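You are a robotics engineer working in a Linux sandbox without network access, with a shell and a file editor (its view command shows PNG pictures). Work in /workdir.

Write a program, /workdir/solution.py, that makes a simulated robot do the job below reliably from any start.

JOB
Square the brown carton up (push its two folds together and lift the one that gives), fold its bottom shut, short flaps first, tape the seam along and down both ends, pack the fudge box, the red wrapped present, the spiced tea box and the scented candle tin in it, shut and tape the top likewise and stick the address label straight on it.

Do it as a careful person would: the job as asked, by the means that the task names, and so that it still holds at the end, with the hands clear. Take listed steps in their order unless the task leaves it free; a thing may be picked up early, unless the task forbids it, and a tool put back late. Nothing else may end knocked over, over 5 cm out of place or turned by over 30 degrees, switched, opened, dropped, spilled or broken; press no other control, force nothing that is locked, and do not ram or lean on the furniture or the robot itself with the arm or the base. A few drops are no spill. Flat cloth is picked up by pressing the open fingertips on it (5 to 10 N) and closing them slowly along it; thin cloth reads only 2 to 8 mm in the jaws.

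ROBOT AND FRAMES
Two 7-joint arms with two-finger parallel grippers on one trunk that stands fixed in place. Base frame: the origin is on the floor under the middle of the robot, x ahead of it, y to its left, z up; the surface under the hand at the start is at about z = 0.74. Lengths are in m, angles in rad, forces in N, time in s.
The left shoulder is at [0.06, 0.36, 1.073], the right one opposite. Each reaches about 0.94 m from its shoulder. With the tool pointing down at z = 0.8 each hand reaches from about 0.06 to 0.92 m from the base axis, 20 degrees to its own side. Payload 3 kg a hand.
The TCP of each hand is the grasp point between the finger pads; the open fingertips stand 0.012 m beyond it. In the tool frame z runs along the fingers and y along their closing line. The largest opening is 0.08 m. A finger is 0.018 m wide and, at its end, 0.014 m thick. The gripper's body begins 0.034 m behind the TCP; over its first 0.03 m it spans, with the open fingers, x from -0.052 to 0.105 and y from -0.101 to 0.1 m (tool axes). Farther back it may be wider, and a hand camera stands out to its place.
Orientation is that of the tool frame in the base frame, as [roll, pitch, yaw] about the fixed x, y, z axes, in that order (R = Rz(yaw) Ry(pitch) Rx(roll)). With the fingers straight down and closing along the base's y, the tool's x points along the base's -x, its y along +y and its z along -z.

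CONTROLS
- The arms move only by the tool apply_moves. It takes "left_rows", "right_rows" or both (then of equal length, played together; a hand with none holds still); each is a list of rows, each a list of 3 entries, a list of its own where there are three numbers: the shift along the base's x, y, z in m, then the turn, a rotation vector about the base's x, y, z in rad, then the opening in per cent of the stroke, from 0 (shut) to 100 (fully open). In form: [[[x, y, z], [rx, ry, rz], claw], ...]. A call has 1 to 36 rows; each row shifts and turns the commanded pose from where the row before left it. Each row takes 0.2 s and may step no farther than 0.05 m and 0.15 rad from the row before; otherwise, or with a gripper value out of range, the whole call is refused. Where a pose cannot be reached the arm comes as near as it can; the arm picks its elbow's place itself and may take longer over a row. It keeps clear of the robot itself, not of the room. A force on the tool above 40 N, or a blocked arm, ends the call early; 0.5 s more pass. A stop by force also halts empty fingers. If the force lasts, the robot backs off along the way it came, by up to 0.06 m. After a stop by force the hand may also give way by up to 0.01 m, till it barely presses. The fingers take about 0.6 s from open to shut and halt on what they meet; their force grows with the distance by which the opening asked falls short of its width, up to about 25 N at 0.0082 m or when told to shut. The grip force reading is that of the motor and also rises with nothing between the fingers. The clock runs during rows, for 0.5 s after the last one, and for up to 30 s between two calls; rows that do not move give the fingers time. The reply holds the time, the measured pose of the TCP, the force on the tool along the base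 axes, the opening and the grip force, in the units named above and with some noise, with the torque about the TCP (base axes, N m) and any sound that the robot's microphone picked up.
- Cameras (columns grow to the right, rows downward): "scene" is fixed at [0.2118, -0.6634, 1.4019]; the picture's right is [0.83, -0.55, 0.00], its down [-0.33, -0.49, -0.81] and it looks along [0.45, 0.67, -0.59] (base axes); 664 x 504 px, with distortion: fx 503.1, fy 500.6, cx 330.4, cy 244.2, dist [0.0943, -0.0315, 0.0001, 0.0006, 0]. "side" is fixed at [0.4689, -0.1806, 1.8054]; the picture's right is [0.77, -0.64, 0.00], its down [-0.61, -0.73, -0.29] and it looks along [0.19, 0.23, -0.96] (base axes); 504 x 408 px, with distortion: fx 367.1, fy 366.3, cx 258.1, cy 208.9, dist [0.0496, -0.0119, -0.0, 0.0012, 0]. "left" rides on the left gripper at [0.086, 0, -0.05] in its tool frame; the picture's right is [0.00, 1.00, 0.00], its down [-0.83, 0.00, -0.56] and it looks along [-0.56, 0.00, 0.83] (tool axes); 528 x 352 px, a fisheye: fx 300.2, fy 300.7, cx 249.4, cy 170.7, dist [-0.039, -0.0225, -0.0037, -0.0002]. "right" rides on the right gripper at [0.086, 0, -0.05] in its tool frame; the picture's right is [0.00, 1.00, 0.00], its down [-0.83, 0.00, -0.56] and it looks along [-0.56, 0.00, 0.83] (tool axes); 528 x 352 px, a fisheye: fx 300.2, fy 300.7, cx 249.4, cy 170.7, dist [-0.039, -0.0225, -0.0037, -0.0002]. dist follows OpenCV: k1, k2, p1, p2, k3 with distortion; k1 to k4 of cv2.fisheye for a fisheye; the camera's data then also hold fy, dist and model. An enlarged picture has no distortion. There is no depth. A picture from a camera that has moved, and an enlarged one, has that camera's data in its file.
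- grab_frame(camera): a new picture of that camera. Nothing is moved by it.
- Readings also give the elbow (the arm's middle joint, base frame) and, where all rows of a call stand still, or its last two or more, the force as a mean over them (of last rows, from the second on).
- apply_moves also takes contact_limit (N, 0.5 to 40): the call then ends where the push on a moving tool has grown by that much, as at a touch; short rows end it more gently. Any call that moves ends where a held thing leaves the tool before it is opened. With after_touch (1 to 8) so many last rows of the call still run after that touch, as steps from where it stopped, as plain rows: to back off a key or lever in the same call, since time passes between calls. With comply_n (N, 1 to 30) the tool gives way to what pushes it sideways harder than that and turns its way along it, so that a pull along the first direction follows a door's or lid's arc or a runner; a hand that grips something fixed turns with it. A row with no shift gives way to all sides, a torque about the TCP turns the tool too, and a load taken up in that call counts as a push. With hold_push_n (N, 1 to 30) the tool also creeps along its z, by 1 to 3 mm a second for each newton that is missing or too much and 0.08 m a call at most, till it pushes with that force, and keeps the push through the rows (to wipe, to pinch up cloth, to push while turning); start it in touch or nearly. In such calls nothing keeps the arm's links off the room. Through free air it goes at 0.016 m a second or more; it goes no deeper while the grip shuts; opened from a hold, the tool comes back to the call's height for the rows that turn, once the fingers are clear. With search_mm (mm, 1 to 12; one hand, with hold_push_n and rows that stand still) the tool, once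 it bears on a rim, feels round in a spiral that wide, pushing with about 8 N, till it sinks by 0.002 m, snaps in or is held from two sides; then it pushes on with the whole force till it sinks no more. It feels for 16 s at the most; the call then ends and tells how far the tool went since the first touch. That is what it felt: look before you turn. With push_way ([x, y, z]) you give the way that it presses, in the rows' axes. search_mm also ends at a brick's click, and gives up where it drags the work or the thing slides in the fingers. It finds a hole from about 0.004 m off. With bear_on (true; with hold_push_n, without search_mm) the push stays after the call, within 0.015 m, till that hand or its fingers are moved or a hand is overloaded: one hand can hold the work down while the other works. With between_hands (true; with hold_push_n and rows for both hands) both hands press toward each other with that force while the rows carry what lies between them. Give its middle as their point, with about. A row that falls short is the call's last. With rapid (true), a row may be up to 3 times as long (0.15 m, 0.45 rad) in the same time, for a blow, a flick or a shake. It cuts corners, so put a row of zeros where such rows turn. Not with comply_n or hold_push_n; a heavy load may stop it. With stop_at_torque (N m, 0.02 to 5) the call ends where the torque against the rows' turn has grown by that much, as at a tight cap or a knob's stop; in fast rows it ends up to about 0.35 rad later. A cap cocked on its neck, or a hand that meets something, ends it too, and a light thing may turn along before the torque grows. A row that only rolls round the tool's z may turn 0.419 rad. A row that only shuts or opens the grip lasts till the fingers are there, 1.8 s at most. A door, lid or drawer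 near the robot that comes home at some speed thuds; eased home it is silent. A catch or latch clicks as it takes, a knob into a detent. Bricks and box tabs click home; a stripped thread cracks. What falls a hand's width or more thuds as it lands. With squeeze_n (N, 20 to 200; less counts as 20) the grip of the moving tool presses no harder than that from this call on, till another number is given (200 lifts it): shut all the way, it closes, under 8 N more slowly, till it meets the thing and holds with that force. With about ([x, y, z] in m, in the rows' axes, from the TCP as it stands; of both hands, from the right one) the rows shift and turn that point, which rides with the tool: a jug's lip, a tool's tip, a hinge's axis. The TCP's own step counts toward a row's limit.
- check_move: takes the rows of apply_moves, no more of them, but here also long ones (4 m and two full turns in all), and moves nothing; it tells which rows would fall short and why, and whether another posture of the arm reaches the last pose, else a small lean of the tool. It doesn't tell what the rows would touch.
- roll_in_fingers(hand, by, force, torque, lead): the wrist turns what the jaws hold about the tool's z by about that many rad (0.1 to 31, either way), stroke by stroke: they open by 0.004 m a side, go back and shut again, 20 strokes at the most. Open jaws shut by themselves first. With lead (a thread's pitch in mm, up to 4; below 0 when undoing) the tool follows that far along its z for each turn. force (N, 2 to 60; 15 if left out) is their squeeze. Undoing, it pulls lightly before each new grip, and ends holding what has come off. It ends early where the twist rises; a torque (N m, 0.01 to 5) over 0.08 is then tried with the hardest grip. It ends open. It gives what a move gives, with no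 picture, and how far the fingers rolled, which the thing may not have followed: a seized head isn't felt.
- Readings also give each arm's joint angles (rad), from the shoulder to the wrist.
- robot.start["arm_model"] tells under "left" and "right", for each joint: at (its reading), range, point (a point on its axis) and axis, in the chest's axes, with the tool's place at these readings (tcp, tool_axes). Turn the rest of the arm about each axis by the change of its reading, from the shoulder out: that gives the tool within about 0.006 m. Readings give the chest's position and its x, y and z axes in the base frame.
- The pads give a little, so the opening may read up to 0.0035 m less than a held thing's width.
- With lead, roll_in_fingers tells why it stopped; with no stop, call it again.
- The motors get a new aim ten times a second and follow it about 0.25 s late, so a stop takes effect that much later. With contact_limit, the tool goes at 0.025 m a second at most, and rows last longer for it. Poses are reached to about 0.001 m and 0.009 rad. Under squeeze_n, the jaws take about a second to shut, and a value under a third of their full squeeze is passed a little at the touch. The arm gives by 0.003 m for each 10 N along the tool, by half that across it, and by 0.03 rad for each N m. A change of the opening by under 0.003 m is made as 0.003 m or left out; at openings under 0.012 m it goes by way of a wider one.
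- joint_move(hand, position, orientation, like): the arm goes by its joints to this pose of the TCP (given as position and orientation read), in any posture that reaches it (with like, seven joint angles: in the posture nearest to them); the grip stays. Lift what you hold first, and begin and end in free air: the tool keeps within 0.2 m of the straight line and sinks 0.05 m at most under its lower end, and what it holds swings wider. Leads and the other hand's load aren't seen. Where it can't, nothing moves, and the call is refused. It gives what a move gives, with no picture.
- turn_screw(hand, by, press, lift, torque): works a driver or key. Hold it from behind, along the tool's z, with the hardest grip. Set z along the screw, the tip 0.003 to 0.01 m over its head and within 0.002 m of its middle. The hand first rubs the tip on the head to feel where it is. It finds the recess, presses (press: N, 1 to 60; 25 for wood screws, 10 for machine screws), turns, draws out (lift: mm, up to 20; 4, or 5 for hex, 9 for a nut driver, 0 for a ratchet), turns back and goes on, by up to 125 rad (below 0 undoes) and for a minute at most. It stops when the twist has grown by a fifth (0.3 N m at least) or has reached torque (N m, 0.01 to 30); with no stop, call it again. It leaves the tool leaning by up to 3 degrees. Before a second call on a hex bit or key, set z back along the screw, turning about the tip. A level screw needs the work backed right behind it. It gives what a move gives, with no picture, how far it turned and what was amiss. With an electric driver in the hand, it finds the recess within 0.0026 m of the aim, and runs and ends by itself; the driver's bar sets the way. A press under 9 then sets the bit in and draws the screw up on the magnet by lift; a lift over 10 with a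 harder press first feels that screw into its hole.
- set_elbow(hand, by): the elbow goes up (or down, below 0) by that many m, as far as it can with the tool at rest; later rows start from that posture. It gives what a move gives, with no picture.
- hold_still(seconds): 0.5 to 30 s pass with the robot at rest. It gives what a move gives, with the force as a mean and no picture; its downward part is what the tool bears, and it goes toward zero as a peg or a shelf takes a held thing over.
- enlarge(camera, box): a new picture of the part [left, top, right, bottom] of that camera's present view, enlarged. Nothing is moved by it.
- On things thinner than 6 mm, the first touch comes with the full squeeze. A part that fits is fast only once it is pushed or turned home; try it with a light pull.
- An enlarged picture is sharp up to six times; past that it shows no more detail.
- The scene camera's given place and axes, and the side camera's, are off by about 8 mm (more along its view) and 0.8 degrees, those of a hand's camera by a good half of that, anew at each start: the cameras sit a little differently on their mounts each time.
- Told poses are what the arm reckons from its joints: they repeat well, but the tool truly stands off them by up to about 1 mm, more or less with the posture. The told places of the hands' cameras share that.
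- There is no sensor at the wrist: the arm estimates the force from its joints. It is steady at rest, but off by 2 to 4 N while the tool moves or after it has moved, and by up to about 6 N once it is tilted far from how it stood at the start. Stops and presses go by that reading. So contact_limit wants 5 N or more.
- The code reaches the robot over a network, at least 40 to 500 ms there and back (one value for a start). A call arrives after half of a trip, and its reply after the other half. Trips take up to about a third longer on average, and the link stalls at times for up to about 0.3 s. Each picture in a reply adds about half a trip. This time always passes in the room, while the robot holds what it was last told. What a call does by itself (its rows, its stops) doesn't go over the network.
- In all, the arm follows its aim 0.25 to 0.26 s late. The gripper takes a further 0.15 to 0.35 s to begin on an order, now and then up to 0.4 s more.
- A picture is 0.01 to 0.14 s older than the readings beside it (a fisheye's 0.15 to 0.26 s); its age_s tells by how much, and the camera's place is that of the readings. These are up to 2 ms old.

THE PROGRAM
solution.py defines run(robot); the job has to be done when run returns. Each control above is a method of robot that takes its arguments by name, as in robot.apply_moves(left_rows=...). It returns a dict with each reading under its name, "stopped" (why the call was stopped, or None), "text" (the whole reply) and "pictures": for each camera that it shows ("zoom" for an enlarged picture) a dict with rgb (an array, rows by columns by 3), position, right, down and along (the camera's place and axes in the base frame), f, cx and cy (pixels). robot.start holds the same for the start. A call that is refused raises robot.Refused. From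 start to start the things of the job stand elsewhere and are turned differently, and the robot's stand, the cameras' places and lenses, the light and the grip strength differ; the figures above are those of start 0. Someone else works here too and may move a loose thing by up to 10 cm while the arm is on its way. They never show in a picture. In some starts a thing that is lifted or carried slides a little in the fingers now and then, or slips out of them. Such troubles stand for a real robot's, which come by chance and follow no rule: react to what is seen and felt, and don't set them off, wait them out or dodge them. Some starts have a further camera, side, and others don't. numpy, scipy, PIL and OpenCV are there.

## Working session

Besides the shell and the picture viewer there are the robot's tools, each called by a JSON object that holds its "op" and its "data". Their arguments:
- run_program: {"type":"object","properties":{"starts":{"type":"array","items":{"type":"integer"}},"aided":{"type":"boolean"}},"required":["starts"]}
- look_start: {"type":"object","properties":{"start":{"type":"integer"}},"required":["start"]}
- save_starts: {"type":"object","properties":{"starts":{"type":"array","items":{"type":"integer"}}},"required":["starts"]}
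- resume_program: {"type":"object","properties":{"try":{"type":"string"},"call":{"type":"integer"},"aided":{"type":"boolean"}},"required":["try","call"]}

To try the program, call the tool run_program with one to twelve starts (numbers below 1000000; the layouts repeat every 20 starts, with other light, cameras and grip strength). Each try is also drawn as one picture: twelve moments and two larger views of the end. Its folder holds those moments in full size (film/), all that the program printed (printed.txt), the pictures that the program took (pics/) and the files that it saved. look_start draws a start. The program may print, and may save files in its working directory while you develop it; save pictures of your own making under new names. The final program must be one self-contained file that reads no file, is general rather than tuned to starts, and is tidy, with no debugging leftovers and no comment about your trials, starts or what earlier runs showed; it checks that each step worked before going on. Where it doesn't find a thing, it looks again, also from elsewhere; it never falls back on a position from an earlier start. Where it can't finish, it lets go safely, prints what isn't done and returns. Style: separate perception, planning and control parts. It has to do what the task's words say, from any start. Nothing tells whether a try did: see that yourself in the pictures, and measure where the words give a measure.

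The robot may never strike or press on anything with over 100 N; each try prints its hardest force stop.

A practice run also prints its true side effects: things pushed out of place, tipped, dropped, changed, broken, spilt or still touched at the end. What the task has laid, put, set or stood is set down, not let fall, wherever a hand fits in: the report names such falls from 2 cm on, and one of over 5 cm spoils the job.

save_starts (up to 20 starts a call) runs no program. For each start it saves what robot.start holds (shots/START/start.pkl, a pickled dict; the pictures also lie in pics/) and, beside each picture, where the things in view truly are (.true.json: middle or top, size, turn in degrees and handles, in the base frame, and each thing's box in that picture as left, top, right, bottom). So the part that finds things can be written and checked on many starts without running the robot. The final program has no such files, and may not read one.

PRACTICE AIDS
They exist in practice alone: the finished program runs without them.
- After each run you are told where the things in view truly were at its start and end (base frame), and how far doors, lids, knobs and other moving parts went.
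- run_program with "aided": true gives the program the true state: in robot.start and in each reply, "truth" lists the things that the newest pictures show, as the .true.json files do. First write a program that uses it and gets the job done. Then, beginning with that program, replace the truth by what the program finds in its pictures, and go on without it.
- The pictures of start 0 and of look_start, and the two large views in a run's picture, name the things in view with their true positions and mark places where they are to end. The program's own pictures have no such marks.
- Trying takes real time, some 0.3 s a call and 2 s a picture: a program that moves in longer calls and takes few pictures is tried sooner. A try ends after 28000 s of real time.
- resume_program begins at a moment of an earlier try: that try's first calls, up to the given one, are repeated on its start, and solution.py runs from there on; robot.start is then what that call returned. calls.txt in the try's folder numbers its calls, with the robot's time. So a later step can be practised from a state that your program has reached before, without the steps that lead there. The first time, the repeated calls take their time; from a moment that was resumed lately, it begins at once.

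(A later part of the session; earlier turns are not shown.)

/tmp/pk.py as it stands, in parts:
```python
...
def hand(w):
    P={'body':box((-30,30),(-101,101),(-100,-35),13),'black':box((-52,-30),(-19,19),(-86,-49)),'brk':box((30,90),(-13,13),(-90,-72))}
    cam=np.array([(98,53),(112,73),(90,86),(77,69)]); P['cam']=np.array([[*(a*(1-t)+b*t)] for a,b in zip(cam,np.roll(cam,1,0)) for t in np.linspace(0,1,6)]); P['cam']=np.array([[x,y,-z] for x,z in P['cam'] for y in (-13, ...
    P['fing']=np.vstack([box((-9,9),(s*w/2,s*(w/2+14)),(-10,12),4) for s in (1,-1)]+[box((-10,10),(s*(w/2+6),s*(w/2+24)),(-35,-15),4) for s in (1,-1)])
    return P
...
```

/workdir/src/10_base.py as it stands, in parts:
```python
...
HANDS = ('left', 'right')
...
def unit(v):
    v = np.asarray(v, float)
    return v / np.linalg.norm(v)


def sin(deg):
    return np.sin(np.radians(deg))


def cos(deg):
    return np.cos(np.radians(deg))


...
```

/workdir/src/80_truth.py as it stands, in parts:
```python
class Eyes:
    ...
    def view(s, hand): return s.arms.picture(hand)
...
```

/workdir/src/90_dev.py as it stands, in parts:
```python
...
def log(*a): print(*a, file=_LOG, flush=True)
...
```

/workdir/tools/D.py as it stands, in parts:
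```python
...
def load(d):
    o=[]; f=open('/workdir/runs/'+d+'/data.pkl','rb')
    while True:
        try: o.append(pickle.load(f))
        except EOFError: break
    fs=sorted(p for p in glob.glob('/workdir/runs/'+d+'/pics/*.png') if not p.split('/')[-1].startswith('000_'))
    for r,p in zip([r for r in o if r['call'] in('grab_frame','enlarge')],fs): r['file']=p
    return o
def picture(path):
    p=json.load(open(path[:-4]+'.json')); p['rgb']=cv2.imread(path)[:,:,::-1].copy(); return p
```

```bash
cd /workdir && grep -h joint_move runs/069_start*/log.txt | cut -c1-200; sed -n '/^\(58\|59\|60\|61\) /p' runs/069_start37/log.txt | cut -c1-330; python3 - <<'E'
import sys; sys.path.insert(0,'tools'); from D import *
D=load('069_start37')
for r in D[54:]:
    if r['call']!='grab_frame': print(r['n'],r['call'],r['right_position'],np.round(r['right_orientation'],2),np.round(r['right_joint angles'],2),r['left_position'])
print({k:(v['centre'],v.get('now')) for k,v in D[58]['fresh'].items() if 'carton' in k})
E
tail -2 runs/069_start35/log.txt | head -1| cut -c1-500; grep -h "tape:65[3-7]" runs/069_start{26,30}/log.txt | sed -e 's/ L\[[^R]*R/ R/; s/|.*gun\[[^]]*\] / /; s/, /,/g; s/heard: //' | awk '{print $1,$4,$10}' | tr '\n' ';' | cut -c1-1800
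```

```text
42 t91 joint_move left [-0.766, 0.155, 1.524, 1.674, -0.127, 1.375, -0.368] [0.4, 0.014, 0.265, 1.676, 0.035, 1.372, -0.482]
122 t278 joint_move left [-1.428, -0.11, 1.965, 1.634, 0.15, 1.391, -0.609] [0.454, 0.044, 0.15, 1.637, 0.038, 1.379, -0.534]
123 t280 joint_move right [1.108, -0.274, -0.709, 1.909, -0.119, 1.375, -0.714] [0.314, -0.199, -0.019, 1.909, 0.07, 1.372, -0.86]
273 t609 joint_move left [-1.182, -0.045, 1.765, 1.866, 0.098, 1.194, -0.579] [-0.286, 0.012, 0.894, 1.869, 0.038, 1.187, -0.538]
298 t678 joint_move left [-0.698, 0.923, 1.815, 1.796, -0.894, 1.539, 0.063] [0.241, 0.01, 0.367, 1.861, 0.038, 1.199, -0.545]
42 t85 joint_move left [-0.714, 0.112, 1.442, 1.669, -0.082, 1.379, -0.398] [0.269, 0.023, 0.398, 1.665, 0.024, 1.382, -0.473]
124 t263 joint_move left [-1.393, -0.134, 1.906, 1.627, 0.182, 1.398, -0.642] [0.49, 0.051, 0.105, 1.627, 0.044, 1.389, -0.548]
125 t265 joint_move right [1.103, -0.26, -0.705, 1.901, -0.115, 1.377, -0.705] [0.312, -0.188, -0.009, 1.899, 0.059, 1.375, -0.841]
275 t580 joint_move left [-1.19, -0.079, 1.765, 1.855, 0.134, 1.197, -0.607] [0.593, 0.017, 0.016, 1.857, 0.045, 1.192, -0.543]
299 t642 joint_move left [1.997, 0.504, -1.641, 1.819, 0.586, 1.333, -0.915] [1.009, 0.024, -0.41, 1.854, 0.063, 1.187, -0.565]
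43 t90 joint_move left [-0.293, 0.384, 1.175, 1.435, -0.328, 1.471, -0.272] [0.546, 0.192, 0.112, 1.445, 0.021, 1.431, -0.48]
53 t118 joint_move left [1.923, 0.372, -1.506, 1.792, 0.447, 1.279, -0.815] [0.784, 0.056, -0.192, 1.81, 0.065, 1.199, -0.555]
42 t89 joint_move left [-0.782, 0.195, 1.564, 1.674, -0.168, 1.381, -0.339] [0.384, 0.016, 0.281, 1.674, 0.035, 1.372, -0.478]
124 t272 joint_move left [-1.412, -0.131, 1.927, 1.623, 0.176, 1.405, -0.635] [0.337, 0.054, 0.262, 1.623, 0.033, 1.396, -0.539]
125 t274 joint_move right [1.131, -0.276, -0.726, 1.909, -0.124, 1.37, -0.702] [0.316, -0.202, -0.016, 1.918, 0.065, 1.356, -0.85]
274 t596 joint_move left [-0.937, 0.223, 1.644, 1.881, -0.202, 1.204, -0.368] [0.394, -0.007, 0.213, 1.885, 0.045, 1.187, -0.548]
42 t84 joint_move left [-0.719, 0.211, 1.508, 1.656, -0.185, 1.389, -0.333] [0.38, 0.028, 0.283, 1.66, 0.033, 1.379, -0.478]
123 t255 joint_move left [-1.513, -0.148, 2.019, 1.6, 0.187, 1.407, -0.644] [0.574, 0.07, 0.016, 1.604, 0.042, 1.393, -0.546]
137 t288 joint_move right [1.761, 1.121, -2.049, 2.035, 1.035, 1.752, -1.564] [-0.237, -0.262, 0.489, 2.122, 0.209, 1.213, -0.963]
42 t85 joint_move left [-0.796, 0.159, 1.555, 1.677, -0.129, 1.381, -0.363] [0.262, 0.012, 0.405, 1.676, 0.03, 1.374, -0.475]
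42 t84 joint_move left [-0.787, 0.204, 1.576, 1.676, -0.176, 1.384, -0.328] [0.433, 0.012, 0.23, 1.677, 0.038, 1.375, -0.478]
123 t261 joint_move left [-1.508, -0.131, 2.023, 1.611, 0.168, 1.405, -0.634] [0.644, 0.056, -0.058, 1.62, 0.051, 1.386, -0.557]
271 t571 joint_move left [-0.935, 0.197, 1.63, 1.881, -0.173, 1.194, -0.389] [0.379, 0.002, 0.227, 1.876, 0.047, 1.192, -0.545]
296 t632 joint_move left [1.356, -0.003, -0.747, 1.88, 0.042, 1.187, -0.538] [1.356, -0.002, -0.747, 1.88, 0.042, 1.187, -0.538]
45 t84 joint_move left [-0.911, 0.119, 1.646, 1.696, -0.084, 1.374, -0.393] [0.051, -0.005, 0.611, 1.696, 0.045, 1.372, -0.485]
54 t104 joint_move left [-0.218, 0.084, 0.85, 1.621, -0.019, 1.384, -0.506] [0.586, 0.058, 0.005, 1.621, 0.049, 1.386, -0.552]
58 grab_frame left ['look:526', 'find_carton:565'] C[0.618, -0.014, 0.866] y167.0 t90 bW=94 bb=-62 fb=-63 lW=86 lb=0 rW=86 rb=0
59 grab_frame right ['look:526', 'find_carton:565'] C[0.618, -0.014, 0.866] y167.0 t90 bW=94 bb=-62 bt=0 fb=-63 lW=86 lb=0 rW=86 rb=0
60 t119 fold_short_flaps:595 L[0, 0, 1] o55.9 R[1, 0, -1] o55.9 q0.05 g0 | C[0.618, -0.014, 0.866] y167.0 t90 bW=94 bb=-62 fb=-63 lW=86 lb=0 lt=0 rW=86 rb=0 rt=0
61 t122 fold_short_flaps:596 L[-1, 2, 4] o55.9 R[1, -1, 5] o55.9 q-0.23 g0 | C[0.585, -0.007, 0.866] y-115.0 t90 bW=126 bb=-62 bt=-1 fb=-91 ft=2 lW=54 lb=1 rW=54 rb=4 !! stopped in row 14 (right hand): the force on the tool passed its limit at 60 N (the readings are from after the stop); the commanded pose is now the measured on
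55 apply_moves [0.5802, -0.1412, 1.024] [ 3.14  0.31 -1.82] [ 0.25  0.03  0.1   2.21  0.38  0.76 -1.23] [0.6109, -0.0349, 1.024]
56 apply_moves [0.5659, -0.1977, 0.9671] [ 3.14  0.31 -1.82] [ 0.19  0.04  0.08  2.35  0.46  0.65 -1.41] [0.6246, 0.0215, 0.9674]
57 apply_moves [0.5438, -0.1985, 1.2251] [ 3.14  0.09 -2.01] [ 0.15 -0.2   0.13  1.91  0.09  1.37 -0.87] [0.5437, 0.0222, 1.2252]
60 apply_moves [0.7249, -0.1218, 1.0237] [-3.    0.12 -0.26] [ 0.12  0.56  0.23  1.41  0.07  1.2  -2.57] [0.464, -0.0513, 1.0231]
61 apply_moves [0.668, -0.1006, 0.9526] [-3.05  0.31 -0.24] [ 0.11  0.6   0.28  1.52  0.1   1.24 -2.57] [0.5318, -0.069, 0.9328]
96 t213 tape:656 L[-2, -1, 20] o47.6 R[0, 0, -3] o22.0 q0.26 g33 | C[0.605, -0.018, 0.866] y176.0 t90 bW=92 bb=90 fb=90 ft=0 lW=88 lb=90 lt=0 rb=90 gun[0.357, -0.077, 1.014] y-5.0 t89 right hand out of reach, approached as far as the arm can: row 23 (row 23: the arm would meet the robot's body; short by 0.013 m and 0.07 rad) heard: rip
91 R[0,-2,4] rip,rip,rip;96 R[-2,1,-3] right;97 R[-9,-1,-3] rip;98 R[-8,0,-3] ;99 R[-7,0,-4] ;100 R[-8,1,-3] ;101 R[-9,0,-3] rip;102 R[-7,0,-4] ;103 R[-7,0,-4] ;104 R[-7,0,-4] ;105 R[-6,1,-4] ;106 R[-7,0,-4] ;107 R[-6,1,-4] ;108 R[-7,1,-4] ;241 R[-1,2,6] rip,rip,rip;246 R[-8,1,-3] rip,rip;247 R[-6,1,-2] ;248 R[-7,0,-2] rip;249 R[-7,0,-2] ;250 R[-7,0,-2] ;251 R[-8,1,-3] rip;252 R[-6,1,-2] ;253 R[-6,0,-2] ;254 R[-6,1,-3] snap,rip;255 R[-6,0,-3] ;256 R[-6,1,-3] rip;257 R[-6,0,-3] ;258 R[-6,1,-3] ;92 R[1,0,9] rip,rip,rip;97 R[-9,1,1] rip,rip;98 R[-9,0,0] ;99 R[-10,1,1] rip;100 R[-9,2,-1] ;101 R[-11,2,1] ;102 R[-10,3,0] ;103 R[-10,2,-1] rip;104 R[-10,2,0] ;105 R[-9,2,1] ;106 R[-10,2,0] ;107 R[-9,0,0] ;108 R[-9,0,0] ;109 R[-10,1,2] ;242 R[0,0,10] rip,rip,rip;247 R[-8,2,-1] rip,rip;248 R[-9,1,0] ;249 R[-10,2,0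] ;250 R[-10,2,-1] rip;251 R[-10,3,0] ;252 R[-8,2,-1] ;253 R[-7,1,0] ;254 R[-7,2,-1] rip;255 R[-7,1,-1] ;256 R[-7,1,0] snap,rip;257 R[-8,2,-1] ;258 R[-7,2,0] rip;259 R[-6,3,-1] ;Traceback (most recent call last):
  File "<stdin>", line 5, in <module>
KeyError: 'centre'
```

```bash
cd /workdir && cat > /tmp/an2.py <<'E'
import sys; sys.path.insert(0,'tools'); from D import *
def sh(r):
    w=[(180-t['now'] if 'back' in n else t['now']) for n,t in r['fresh'].items() if n.endswith('wall') and 'now' in t]
    return w[0] if w else np.nan
def yaw(r):
    f=r['fresh']
    if 'brown carton left wall' in f and 'brown carton right wall' in f:
        d=np.array(f['brown carton right wall']['centre'])-f['brown carton left wall']['centre']; return (np.degrees(np.arctan2(d[1],d[0]))+90)%180-90
    return (f['brown carton']['yaw']+90)%180-90 if 'brown carton' in f else np.nan
for d in sys.argv[1:]:
    D=load(d); o=[]
    for r in D:
        w=r['who'][0].split(':')[0]
        if any('take_gun' in x for x in r['who']): break
        if r['call']=='grab_frame' or r['call']=='joint_move' or sh(r)<60 and len(o)<3: continue
        o.append('%s %.1f/%.0f'%(w[:2],sh(r),yaw(r)))
    print(d[-2:],' '.join(o[2:]))
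E
python3 /tmp/an2.py 069_start{26,28,30,33,35,36,37}; python3 - <<'E'
import sys; sys.path.insert(0,'/workdir/tools'); from D import *
D=load('069_start37'); print(D[58]['fresh']['brown carton left wall']); print([ (k,v) for k,v in D[58]['fresh'].items() if 'centre' not in v])
E
```

```text
26 sq 134.2/52 sq 134.2/52 sq 98.3/62 sq 98.3/62 lo 98.3/62 lo 98.3/62 br 98.3/62 br 98.3/62 br 96.4/62 br 87.5/-14 br 87.3/-14 lo 87.3/-14 sp 87.3/-14 sp 86.9/-14 lo 86.9/-14 fo 86.9/-14 fo 88.3/-12 fo 89.3/-11 lo 89.3/-11 fo 89.3/-11 fo 89.3/-11 fo 89.2/-11 fo 89.2/-11 fo 89.2/-11 fo 88.8/-10 fo 88.8/-10 fo 87.4/-3 fo 87.7/-5 fo 87.7/-5 fo 87.6/-5 fo 87.6/-5 lo 87.7/-5 lo 87.7/-5
28 sq 134.4/51 sq 134.5/51 sq 98.9/63 sq 98.9/63 lo 98.9/63 lo 98.9/63 br 98.9/63 br 98.9/63 br 98.2/63 br 88.0/-14 br 87.9/-14 lo 87.9/-14 sp 87.9/-14 sp 87.4/-14 lo 87.4/-14 lo 87.4/-14 fo 87.4/-14 fo 87.4/-14 fo 87.9/-12 fo 90.8/-11 lo 90.8/-11 fo 90.8/-11 fo 90.8/-11 fo 90.7/-11 fo 90.6/-11 fo 90.6/-11 fo 90.3/-10 fo 90.2/-10 fo 88.0/-2 fo 88.4/-4 fo 88.4/-4 fo 88.2/-4 fo 88.2/-4 lo 88.2/-4
30 sq 134.6/52 sq 134.6/52 sq 99.0/60 sq 99.0/60 lo 99.0/60 lo 99.0/60 br 99.0/60 br 99.0/60 br 99.0/60 br 95.2/60 br 88.1/-14 br 88.0/-14 lo 88.0/-14 sp 88.0/-14 sp 88.3/-14 lo 88.3/-14 fo 88.3/-14 fo 88.3/-13 fo 89.6/-12 lo 89.6/-12 fo 89.6/-12 fo 89.6/-12 fo 88.6/-11 fo 88.6/-11 fo 88.6/-11 fo 88.1/-10 fo 88.0/-9 fo 87.4/-5 fo 87.7/-5 fo 87.7/-5 fo 87.7/-5 fo 87.7/-5 lo 87.7/-5
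33 sq 133.9/51 sq 133.8/51 sq 98.3/66 sq 98.3/66 lo 98.3/66 lo 98.3/66 br 98.3/66 br 98.3/66 br 96.9/66 br 87.2/-14 br 87.2/-14 lo 87.2/-14 sp 87.2/-14 sp 86.8/-14 lo 86.8/-14 fo 86.8/-14 fo 87.5/-12 fo 88.8/-11 lo 88.8/-11 fo 88.8/-11 fo 88.8/-11 fo 88.7/-11 fo 89.0/-11 fo 89.0/-11 fo 89.0/-11 fo 88.5/-10 fo 88.5/-9 fo 87.6/-5 fo 87.7/-6 fo 87.7/-6 fo 87.7/-6 fo 87.8/-6 lo 87.8/-6
35 sq 134.4/53 sq 134.3/53 sq 98.3/65 sq 98.3/65 lo 98.3/65 lo 98.3/65 br 98.3/65 br 98.3/65 br 96.7/65 br 87.9/-14 br 87.8/-14 lo 87.8/-14 sp 87.8/-14 sp 87.3/-14 lo 87.3/-14 fo 87.3/-14 fo 87.6/-13 fo 90.6/-11 lo 90.6/-11 fo 90.6/-11 fo 90.6/-11 fo 90.6/-11 fo 90.4/-11 fo 90.3/-11 fo 90.3/-11 fo 90.1/-11 fo 90.1/-10 fo 88.1/-3 fo 88.2/-3 fo 88.2/-3 fo 88.0/-4 fo 88.0/-4 lo 88.0/-4
36 sq 134.2/nan sq 134.1/nan sq 98.8/nan sq 98.8/nan lo 98.8/nan lo 98.8/nan br 98.8/64 br 98.8/64 br 97.7/64 br 87.7/-14 br 87.6/-14 lo 87.6/-14 sp 87.6/-14 sp 87.6/-14 sp 87.6/-14 lo 87.6/-14 fo 87.6/-14 fo 87.5/-13 fo 90.0/-12 lo 90.0/-12 fo 90.0/-12 fo 89.9/-12 fo 89.9/-12 fo 89.9/-12 fo 89.9/-12 fo 89.3/-11 fo 89.2/-10 fo 88.7/-8 fo 89.0/-9 fo 89.0/-9 fo 89.0/-9 fo 89.0/-9 lo 89.0/-9
37 sq 133.2/49 sq 133.1/49 sq 97.8/63 sq 97.8/63 lo 97.8/63 lo 97.8/63 br 97.8/63 br 97.8/63 br 95.2/64 br 87.0/-14 br 86.9/-14 lo 86.9/-14 sp 86.9/-14 sp 85.7/-13 lo 85.7/-13 fo 85.7/-13 fo 53.8/64
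{'name': 'brown carton left wall', 'centre': [0.703, -0.113, 0.866], 'moves': 'turns', 'axis': [0.0, 0.0, 1.0], 'pivot': [0.679, -0.184, 0.866], 'now': 85.7, 'shut_open': [90.0, 0.0]}
[('brown carton inside', {'name': 'brown carton inside', 'top': [0.6, -0.088, 0.911], 'size': [0.208, 0.138], 'yaw': 167.0})]
```

```bash
cd /workdir && cat > src/20_percept.py <<'E'
# ====================================================================== perception

CLEAR_ROWS = 256    # below this row a hand camera sees its own fingers


class View:
    """A picture of a hand camera. `mount` is how that camera sits off its told place."""

    def __init__(self, hand, picture, mount=np.zeros(6), white=np.zeros(3)):
        self.hand, self.picture, self.rgb = hand, picture, np.asarray(picture['rgb'], np.uint8)
        self.told_R = Rotation.from_matrix(np.column_stack([picture[k] for k in ('right', 'down', 'along')])).as_matrix()
        self.told_p = np.array(picture['position'], float)
        self.p, self.R = self.placed(mount)
        self.focal = np.array([picture['f'], picture['fy']])
        self.middle = np.array([picture['cx'], picture['cy']])
        self.log = np.log(cv2.GaussianBlur(self.rgb.astype(np.float32), (0, 0), 0.7) + 12) - np.float32(white)

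    def placed(self, mount):
        return self.told_p + self.told_R @ mount[:3], self.told_R @ Rotation.from_rotvec(mount[3:]).as_matrix()

    def _bend(self, angle):
        k, square = self.picture['dist'], angle * angle
        return 1 + square * (k[0] + square * (k[1] + square * (k[2] + square * k[3])))

    def project(self, points):
        c = (points - self.p) @ self.R
        r = np.hypot(c[..., 0], c[..., 1]) + 1e-9
        angle = np.minimum(np.arctan2(r, c[..., 2]), 1.4)
        return self.middle + self.focal * c[..., :2] * (angle * self._bend(angle) / r)[..., None]

    def sights(self, pixels):
        """Unit rays in the camera's own axes."""
        flat = (pixels - self.middle) / self.focal
        angle = r = np.linalg.norm(flat, axis=-1, keepdims=True) + 1e-9
        for _ in range(8):
            angle = r / self._bend(angle)
        return np.concatenate([flat * np.sin(angle) / r, np.cos(angle)], -1)

    def shows(self, pixels, rows=CLEAR_ROWS):
        x, y = pixels[..., 0], pixels[..., 1]
        return (x > 3) & (x < self.rgb.shape[1] - 4) & (y > 3) & (y < rows) & (np.hypot(x - 255, y - 171) < 285)

    def sample(self, image, pixels):
        grid = np.float32(pixels).reshape(-1, pixels.shape[-2] if pixels.ndim > 2 else 1, 2)
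        values = cv2.remap(image, grid, None, cv2.INTER_LINEAR, borderMode=cv2.BORDER_REPLICATE)
        return values.reshape(pixels.shape[:-1] + image.shape[2:])


def keypoints(view):
    grey = cv2.createCLAHE(2.0, (4, 4)).apply(cv2.cvtColor(view.rgb, cv2.COLOR_RGB2GRAY))
    points, looks = cv2.SIFT_create(1500, contrastThreshold=0.02, enable_precise_upscale=True).detectAndCompute(grey, None)
    pixels = np.array([point.pt for point in points])
    keep = view.shows(pixels) & (np.array([point.size for point in points]) < 12)
    return view.sights(pixels[keep]), np.sqrt(looks[keep] / looks[keep].sum(1, keepdims=True))


def ray_miss(place_a, sights_a, place_b, sights_b):
    """By what angle the rays of two cameras miss each other."""
    base = unit(place_b[0] - place_a[0])
    a, b = sights_a @ place_a[1].T, sights_b @ place_b[1].T
    across_a, across_b = np.cross(base, a), np.cross(base, b)
    return np.sum(across_a * b, -1) / np.sqrt(np.sum(across_a ** 2, -1) + np.sum(across_b ** 2, -1))


def find_mounts(views):
    """The cameras' offsets that make the rays to the same details meet in all pairs of views."""
    details, pairs = [keypoints(view) for view in views], []
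    for j, (sights_j, looks_j) in enumerate(details):
        for i, (sights_i, looks_i) in enumerate(details[:j]):
            if np.linalg.norm(views[i].p - views[j].p) < 0.04:
                continue
            likeness = looks_i @ looks_j.T
            order = np.argsort(-likeness, axis=1)[:, :2]
            apart = np.sqrt(np.maximum(2 - 2 * np.take_along_axis(likeness, order, 1), 0))
            good = (apart[:, 0] < 0.75 * apart[:, 1]) & (likeness.argmax(0)[order[:, 0]] == np.arange(len(order)))
            a, b = sights_i[good], sights_j[order[good, 0]]
            close = np.abs(ray_miss((views[i].p, views[i].R), a, (views[j].p, views[j].R), b)) < 0.05
            pairs.append((i, a[close], j, b[close]))
    spread = np.tile([0.003] * 3 + [0.005] * 3, 2)

    def mounts(x):
        return dict(zip(HANDS, (x * spread).reshape(2, 6)))

    def misfit(x, noise):
        places = [view.placed(mounts(x)[view.hand]) for view in views]
        miss = np.concatenate([ray_miss(places[i], a, places[j], b) for i, a, j, b in pairs]) / noise
        return np.concatenate([np.sign(miss) * np.sqrt(np.log1p(miss ** 2)), x])

    x = np.zeros(12)
    for noise in (0.01, 0.004, 0.0015):
        x = least_squares(misfit, x, args=(noise,), max_nfev=20).x
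    find_mounts.info = [(views[i].hand[0] + views[j].hand[0], len(a)) for i, a, j, b in pairs], misfit(x, 0.0015)[:-12]
    return mounts(x)
E
cat > tools/P.py <<'E'
import sys, time; sys.path.insert(0,'/workdir/tools'); from D import *
import os
exec(''.join(open('/workdir/src/'+f).read() for f in ('10_base.py','20_percept.py','30_plan.py')))
np.set_printoptions(precision=2,suppress=True,linewidth=200)
def grabs(D,pat=''): return [r for r in D if r['call']=='grab_frame' and pat in ' '.join(r['who'])]
def mkview(r,mounts=None,whites=None):
    h=r['kw']['camera']; v=View(h,picture(r['file']),*([mounts[h]] if mounts else []),*([whites[h]] if whites else [])); v.rec=r; return v
E
cat > /tmp/c.py <<'E'
exec(open('/workdir/tools/P.py').read())
for d in sys.argv[1:]:
    D=load(d); V=[mkview(r) for r in grabs(D)[:14]]; t=time.time()
    for sub in (V[:10],V[4:14],[v for v in V if v.hand=='left']+V[1:2],V):
        m=find_mounts(sub); n,res=find_mounts.info
        print(d[-2:],*[np.r_[m[h][:3]*1000,np.degrees(m[h][3:])] for h in HANDS],{k:sum(c for kk,c in n if kk in (k,k[::-1])) for k in ('ll','rr','lr')},'inl %.2f'%np.mean(np.abs(res)<0.83),'%.1fs'%(time.time()-t))
E
python3 /tmp/c.py 069_start{26,28,30}
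```

```text
26 [-4.17  0.72  6.05  0.07  0.5   0.18] [-0.77 -6.44 -7.3  -0.3  -0.32 -0.17] {'ll': 541, 'rr': 260, 'lr': 176} inl 0.64 1.6s
26 [-3.8  -0.35  6.9   0.03  0.41 -0.04] [-0.39 -5.82 -6.74 -0.27 -0.3  -0.26] {'ll': 483, 'rr': 409, 'lr': 370} inl 0.72 3.3s
26 [-4.52  0.96  7.38  0.13  0.6  -0.11] [-0.36 -1.59 -5.36 -0.04 -0.09 -0.28] {'ll': 853, 'rr': 0, 'lr': 110} inl 0.71 4.5s
26 [-3.62  0.31  6.89  0.04  0.43 -0.01] [-1.4  -5.43 -7.53 -0.29 -0.25 -0.22] {'ll': 853, 'rr': 664, 'lr': 665} inl 0.67 7.6s
28 [ 2.15 -1.21 -1.67  0.1   0.36 -0.01] [ 0.36  7.92  7.17 -0.13  0.   -0.27] {'ll': 468, 'rr': 130, 'lr': 94} inl 0.61 1.9s
28 [ 3.08 -1.03  0.51  0.14  0.27 -0.14] [ 1.24  7.25  9.14 -0.22 -0.13 -0.19] {'ll': 428, 'rr': 211, 'lr': 208} inl 0.64 3.6s
28 [ 2.61 -1.6   1.13  0.11  0.28 -0.07] [ 0.75  5.38  6.59 -0.16 -0.04  0.03] {'ll': 767, 'rr': 0, 'lr': 74} inl 0.67 5.0s
28 [ 2.79 -1.69  0.62  0.07  0.26 -0.08] [ 1.1   8.02  8.72 -0.14 -0.06 -0.28] {'ll': 767, 'rr': 346, 'lr': 375} inl 0.62 7.9s
30 [-1.16 -6.22 -0.4  -0.05  0.08  0.23] [ 2.57 -4.88 -5.57 -0.12  0.02 -0.23] {'ll': 442, 'rr': 231, 'lr': 116} inl 0.63 1.6s
30 [-1.62 -6.42  1.94 -0.01  0.1   0.29] [ 2.44 -4.26 -5.06 -0.02  0.02 -0.32] {'ll': 446, 'rr': 346, 'lr': 218} inl 0.71 3.1s
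30 [-0.95 -6.39  1.49 -0.04  0.06  0.2 ] [ 2.34 -2.45 -5.3   0.12  0.16 -0.19] {'ll': 760, 'rr': 0, 'lr': 87} inl 0.71 4.2s
30 [-0.91 -6.44  1.34 -0.05  0.04  0.23] [ 2.9  -4.47 -5.44 -0.07 -0.01 -0.32] {'ll': 760, 'rr': 586, 'lr': 417} inl 0.66 6.8s
```

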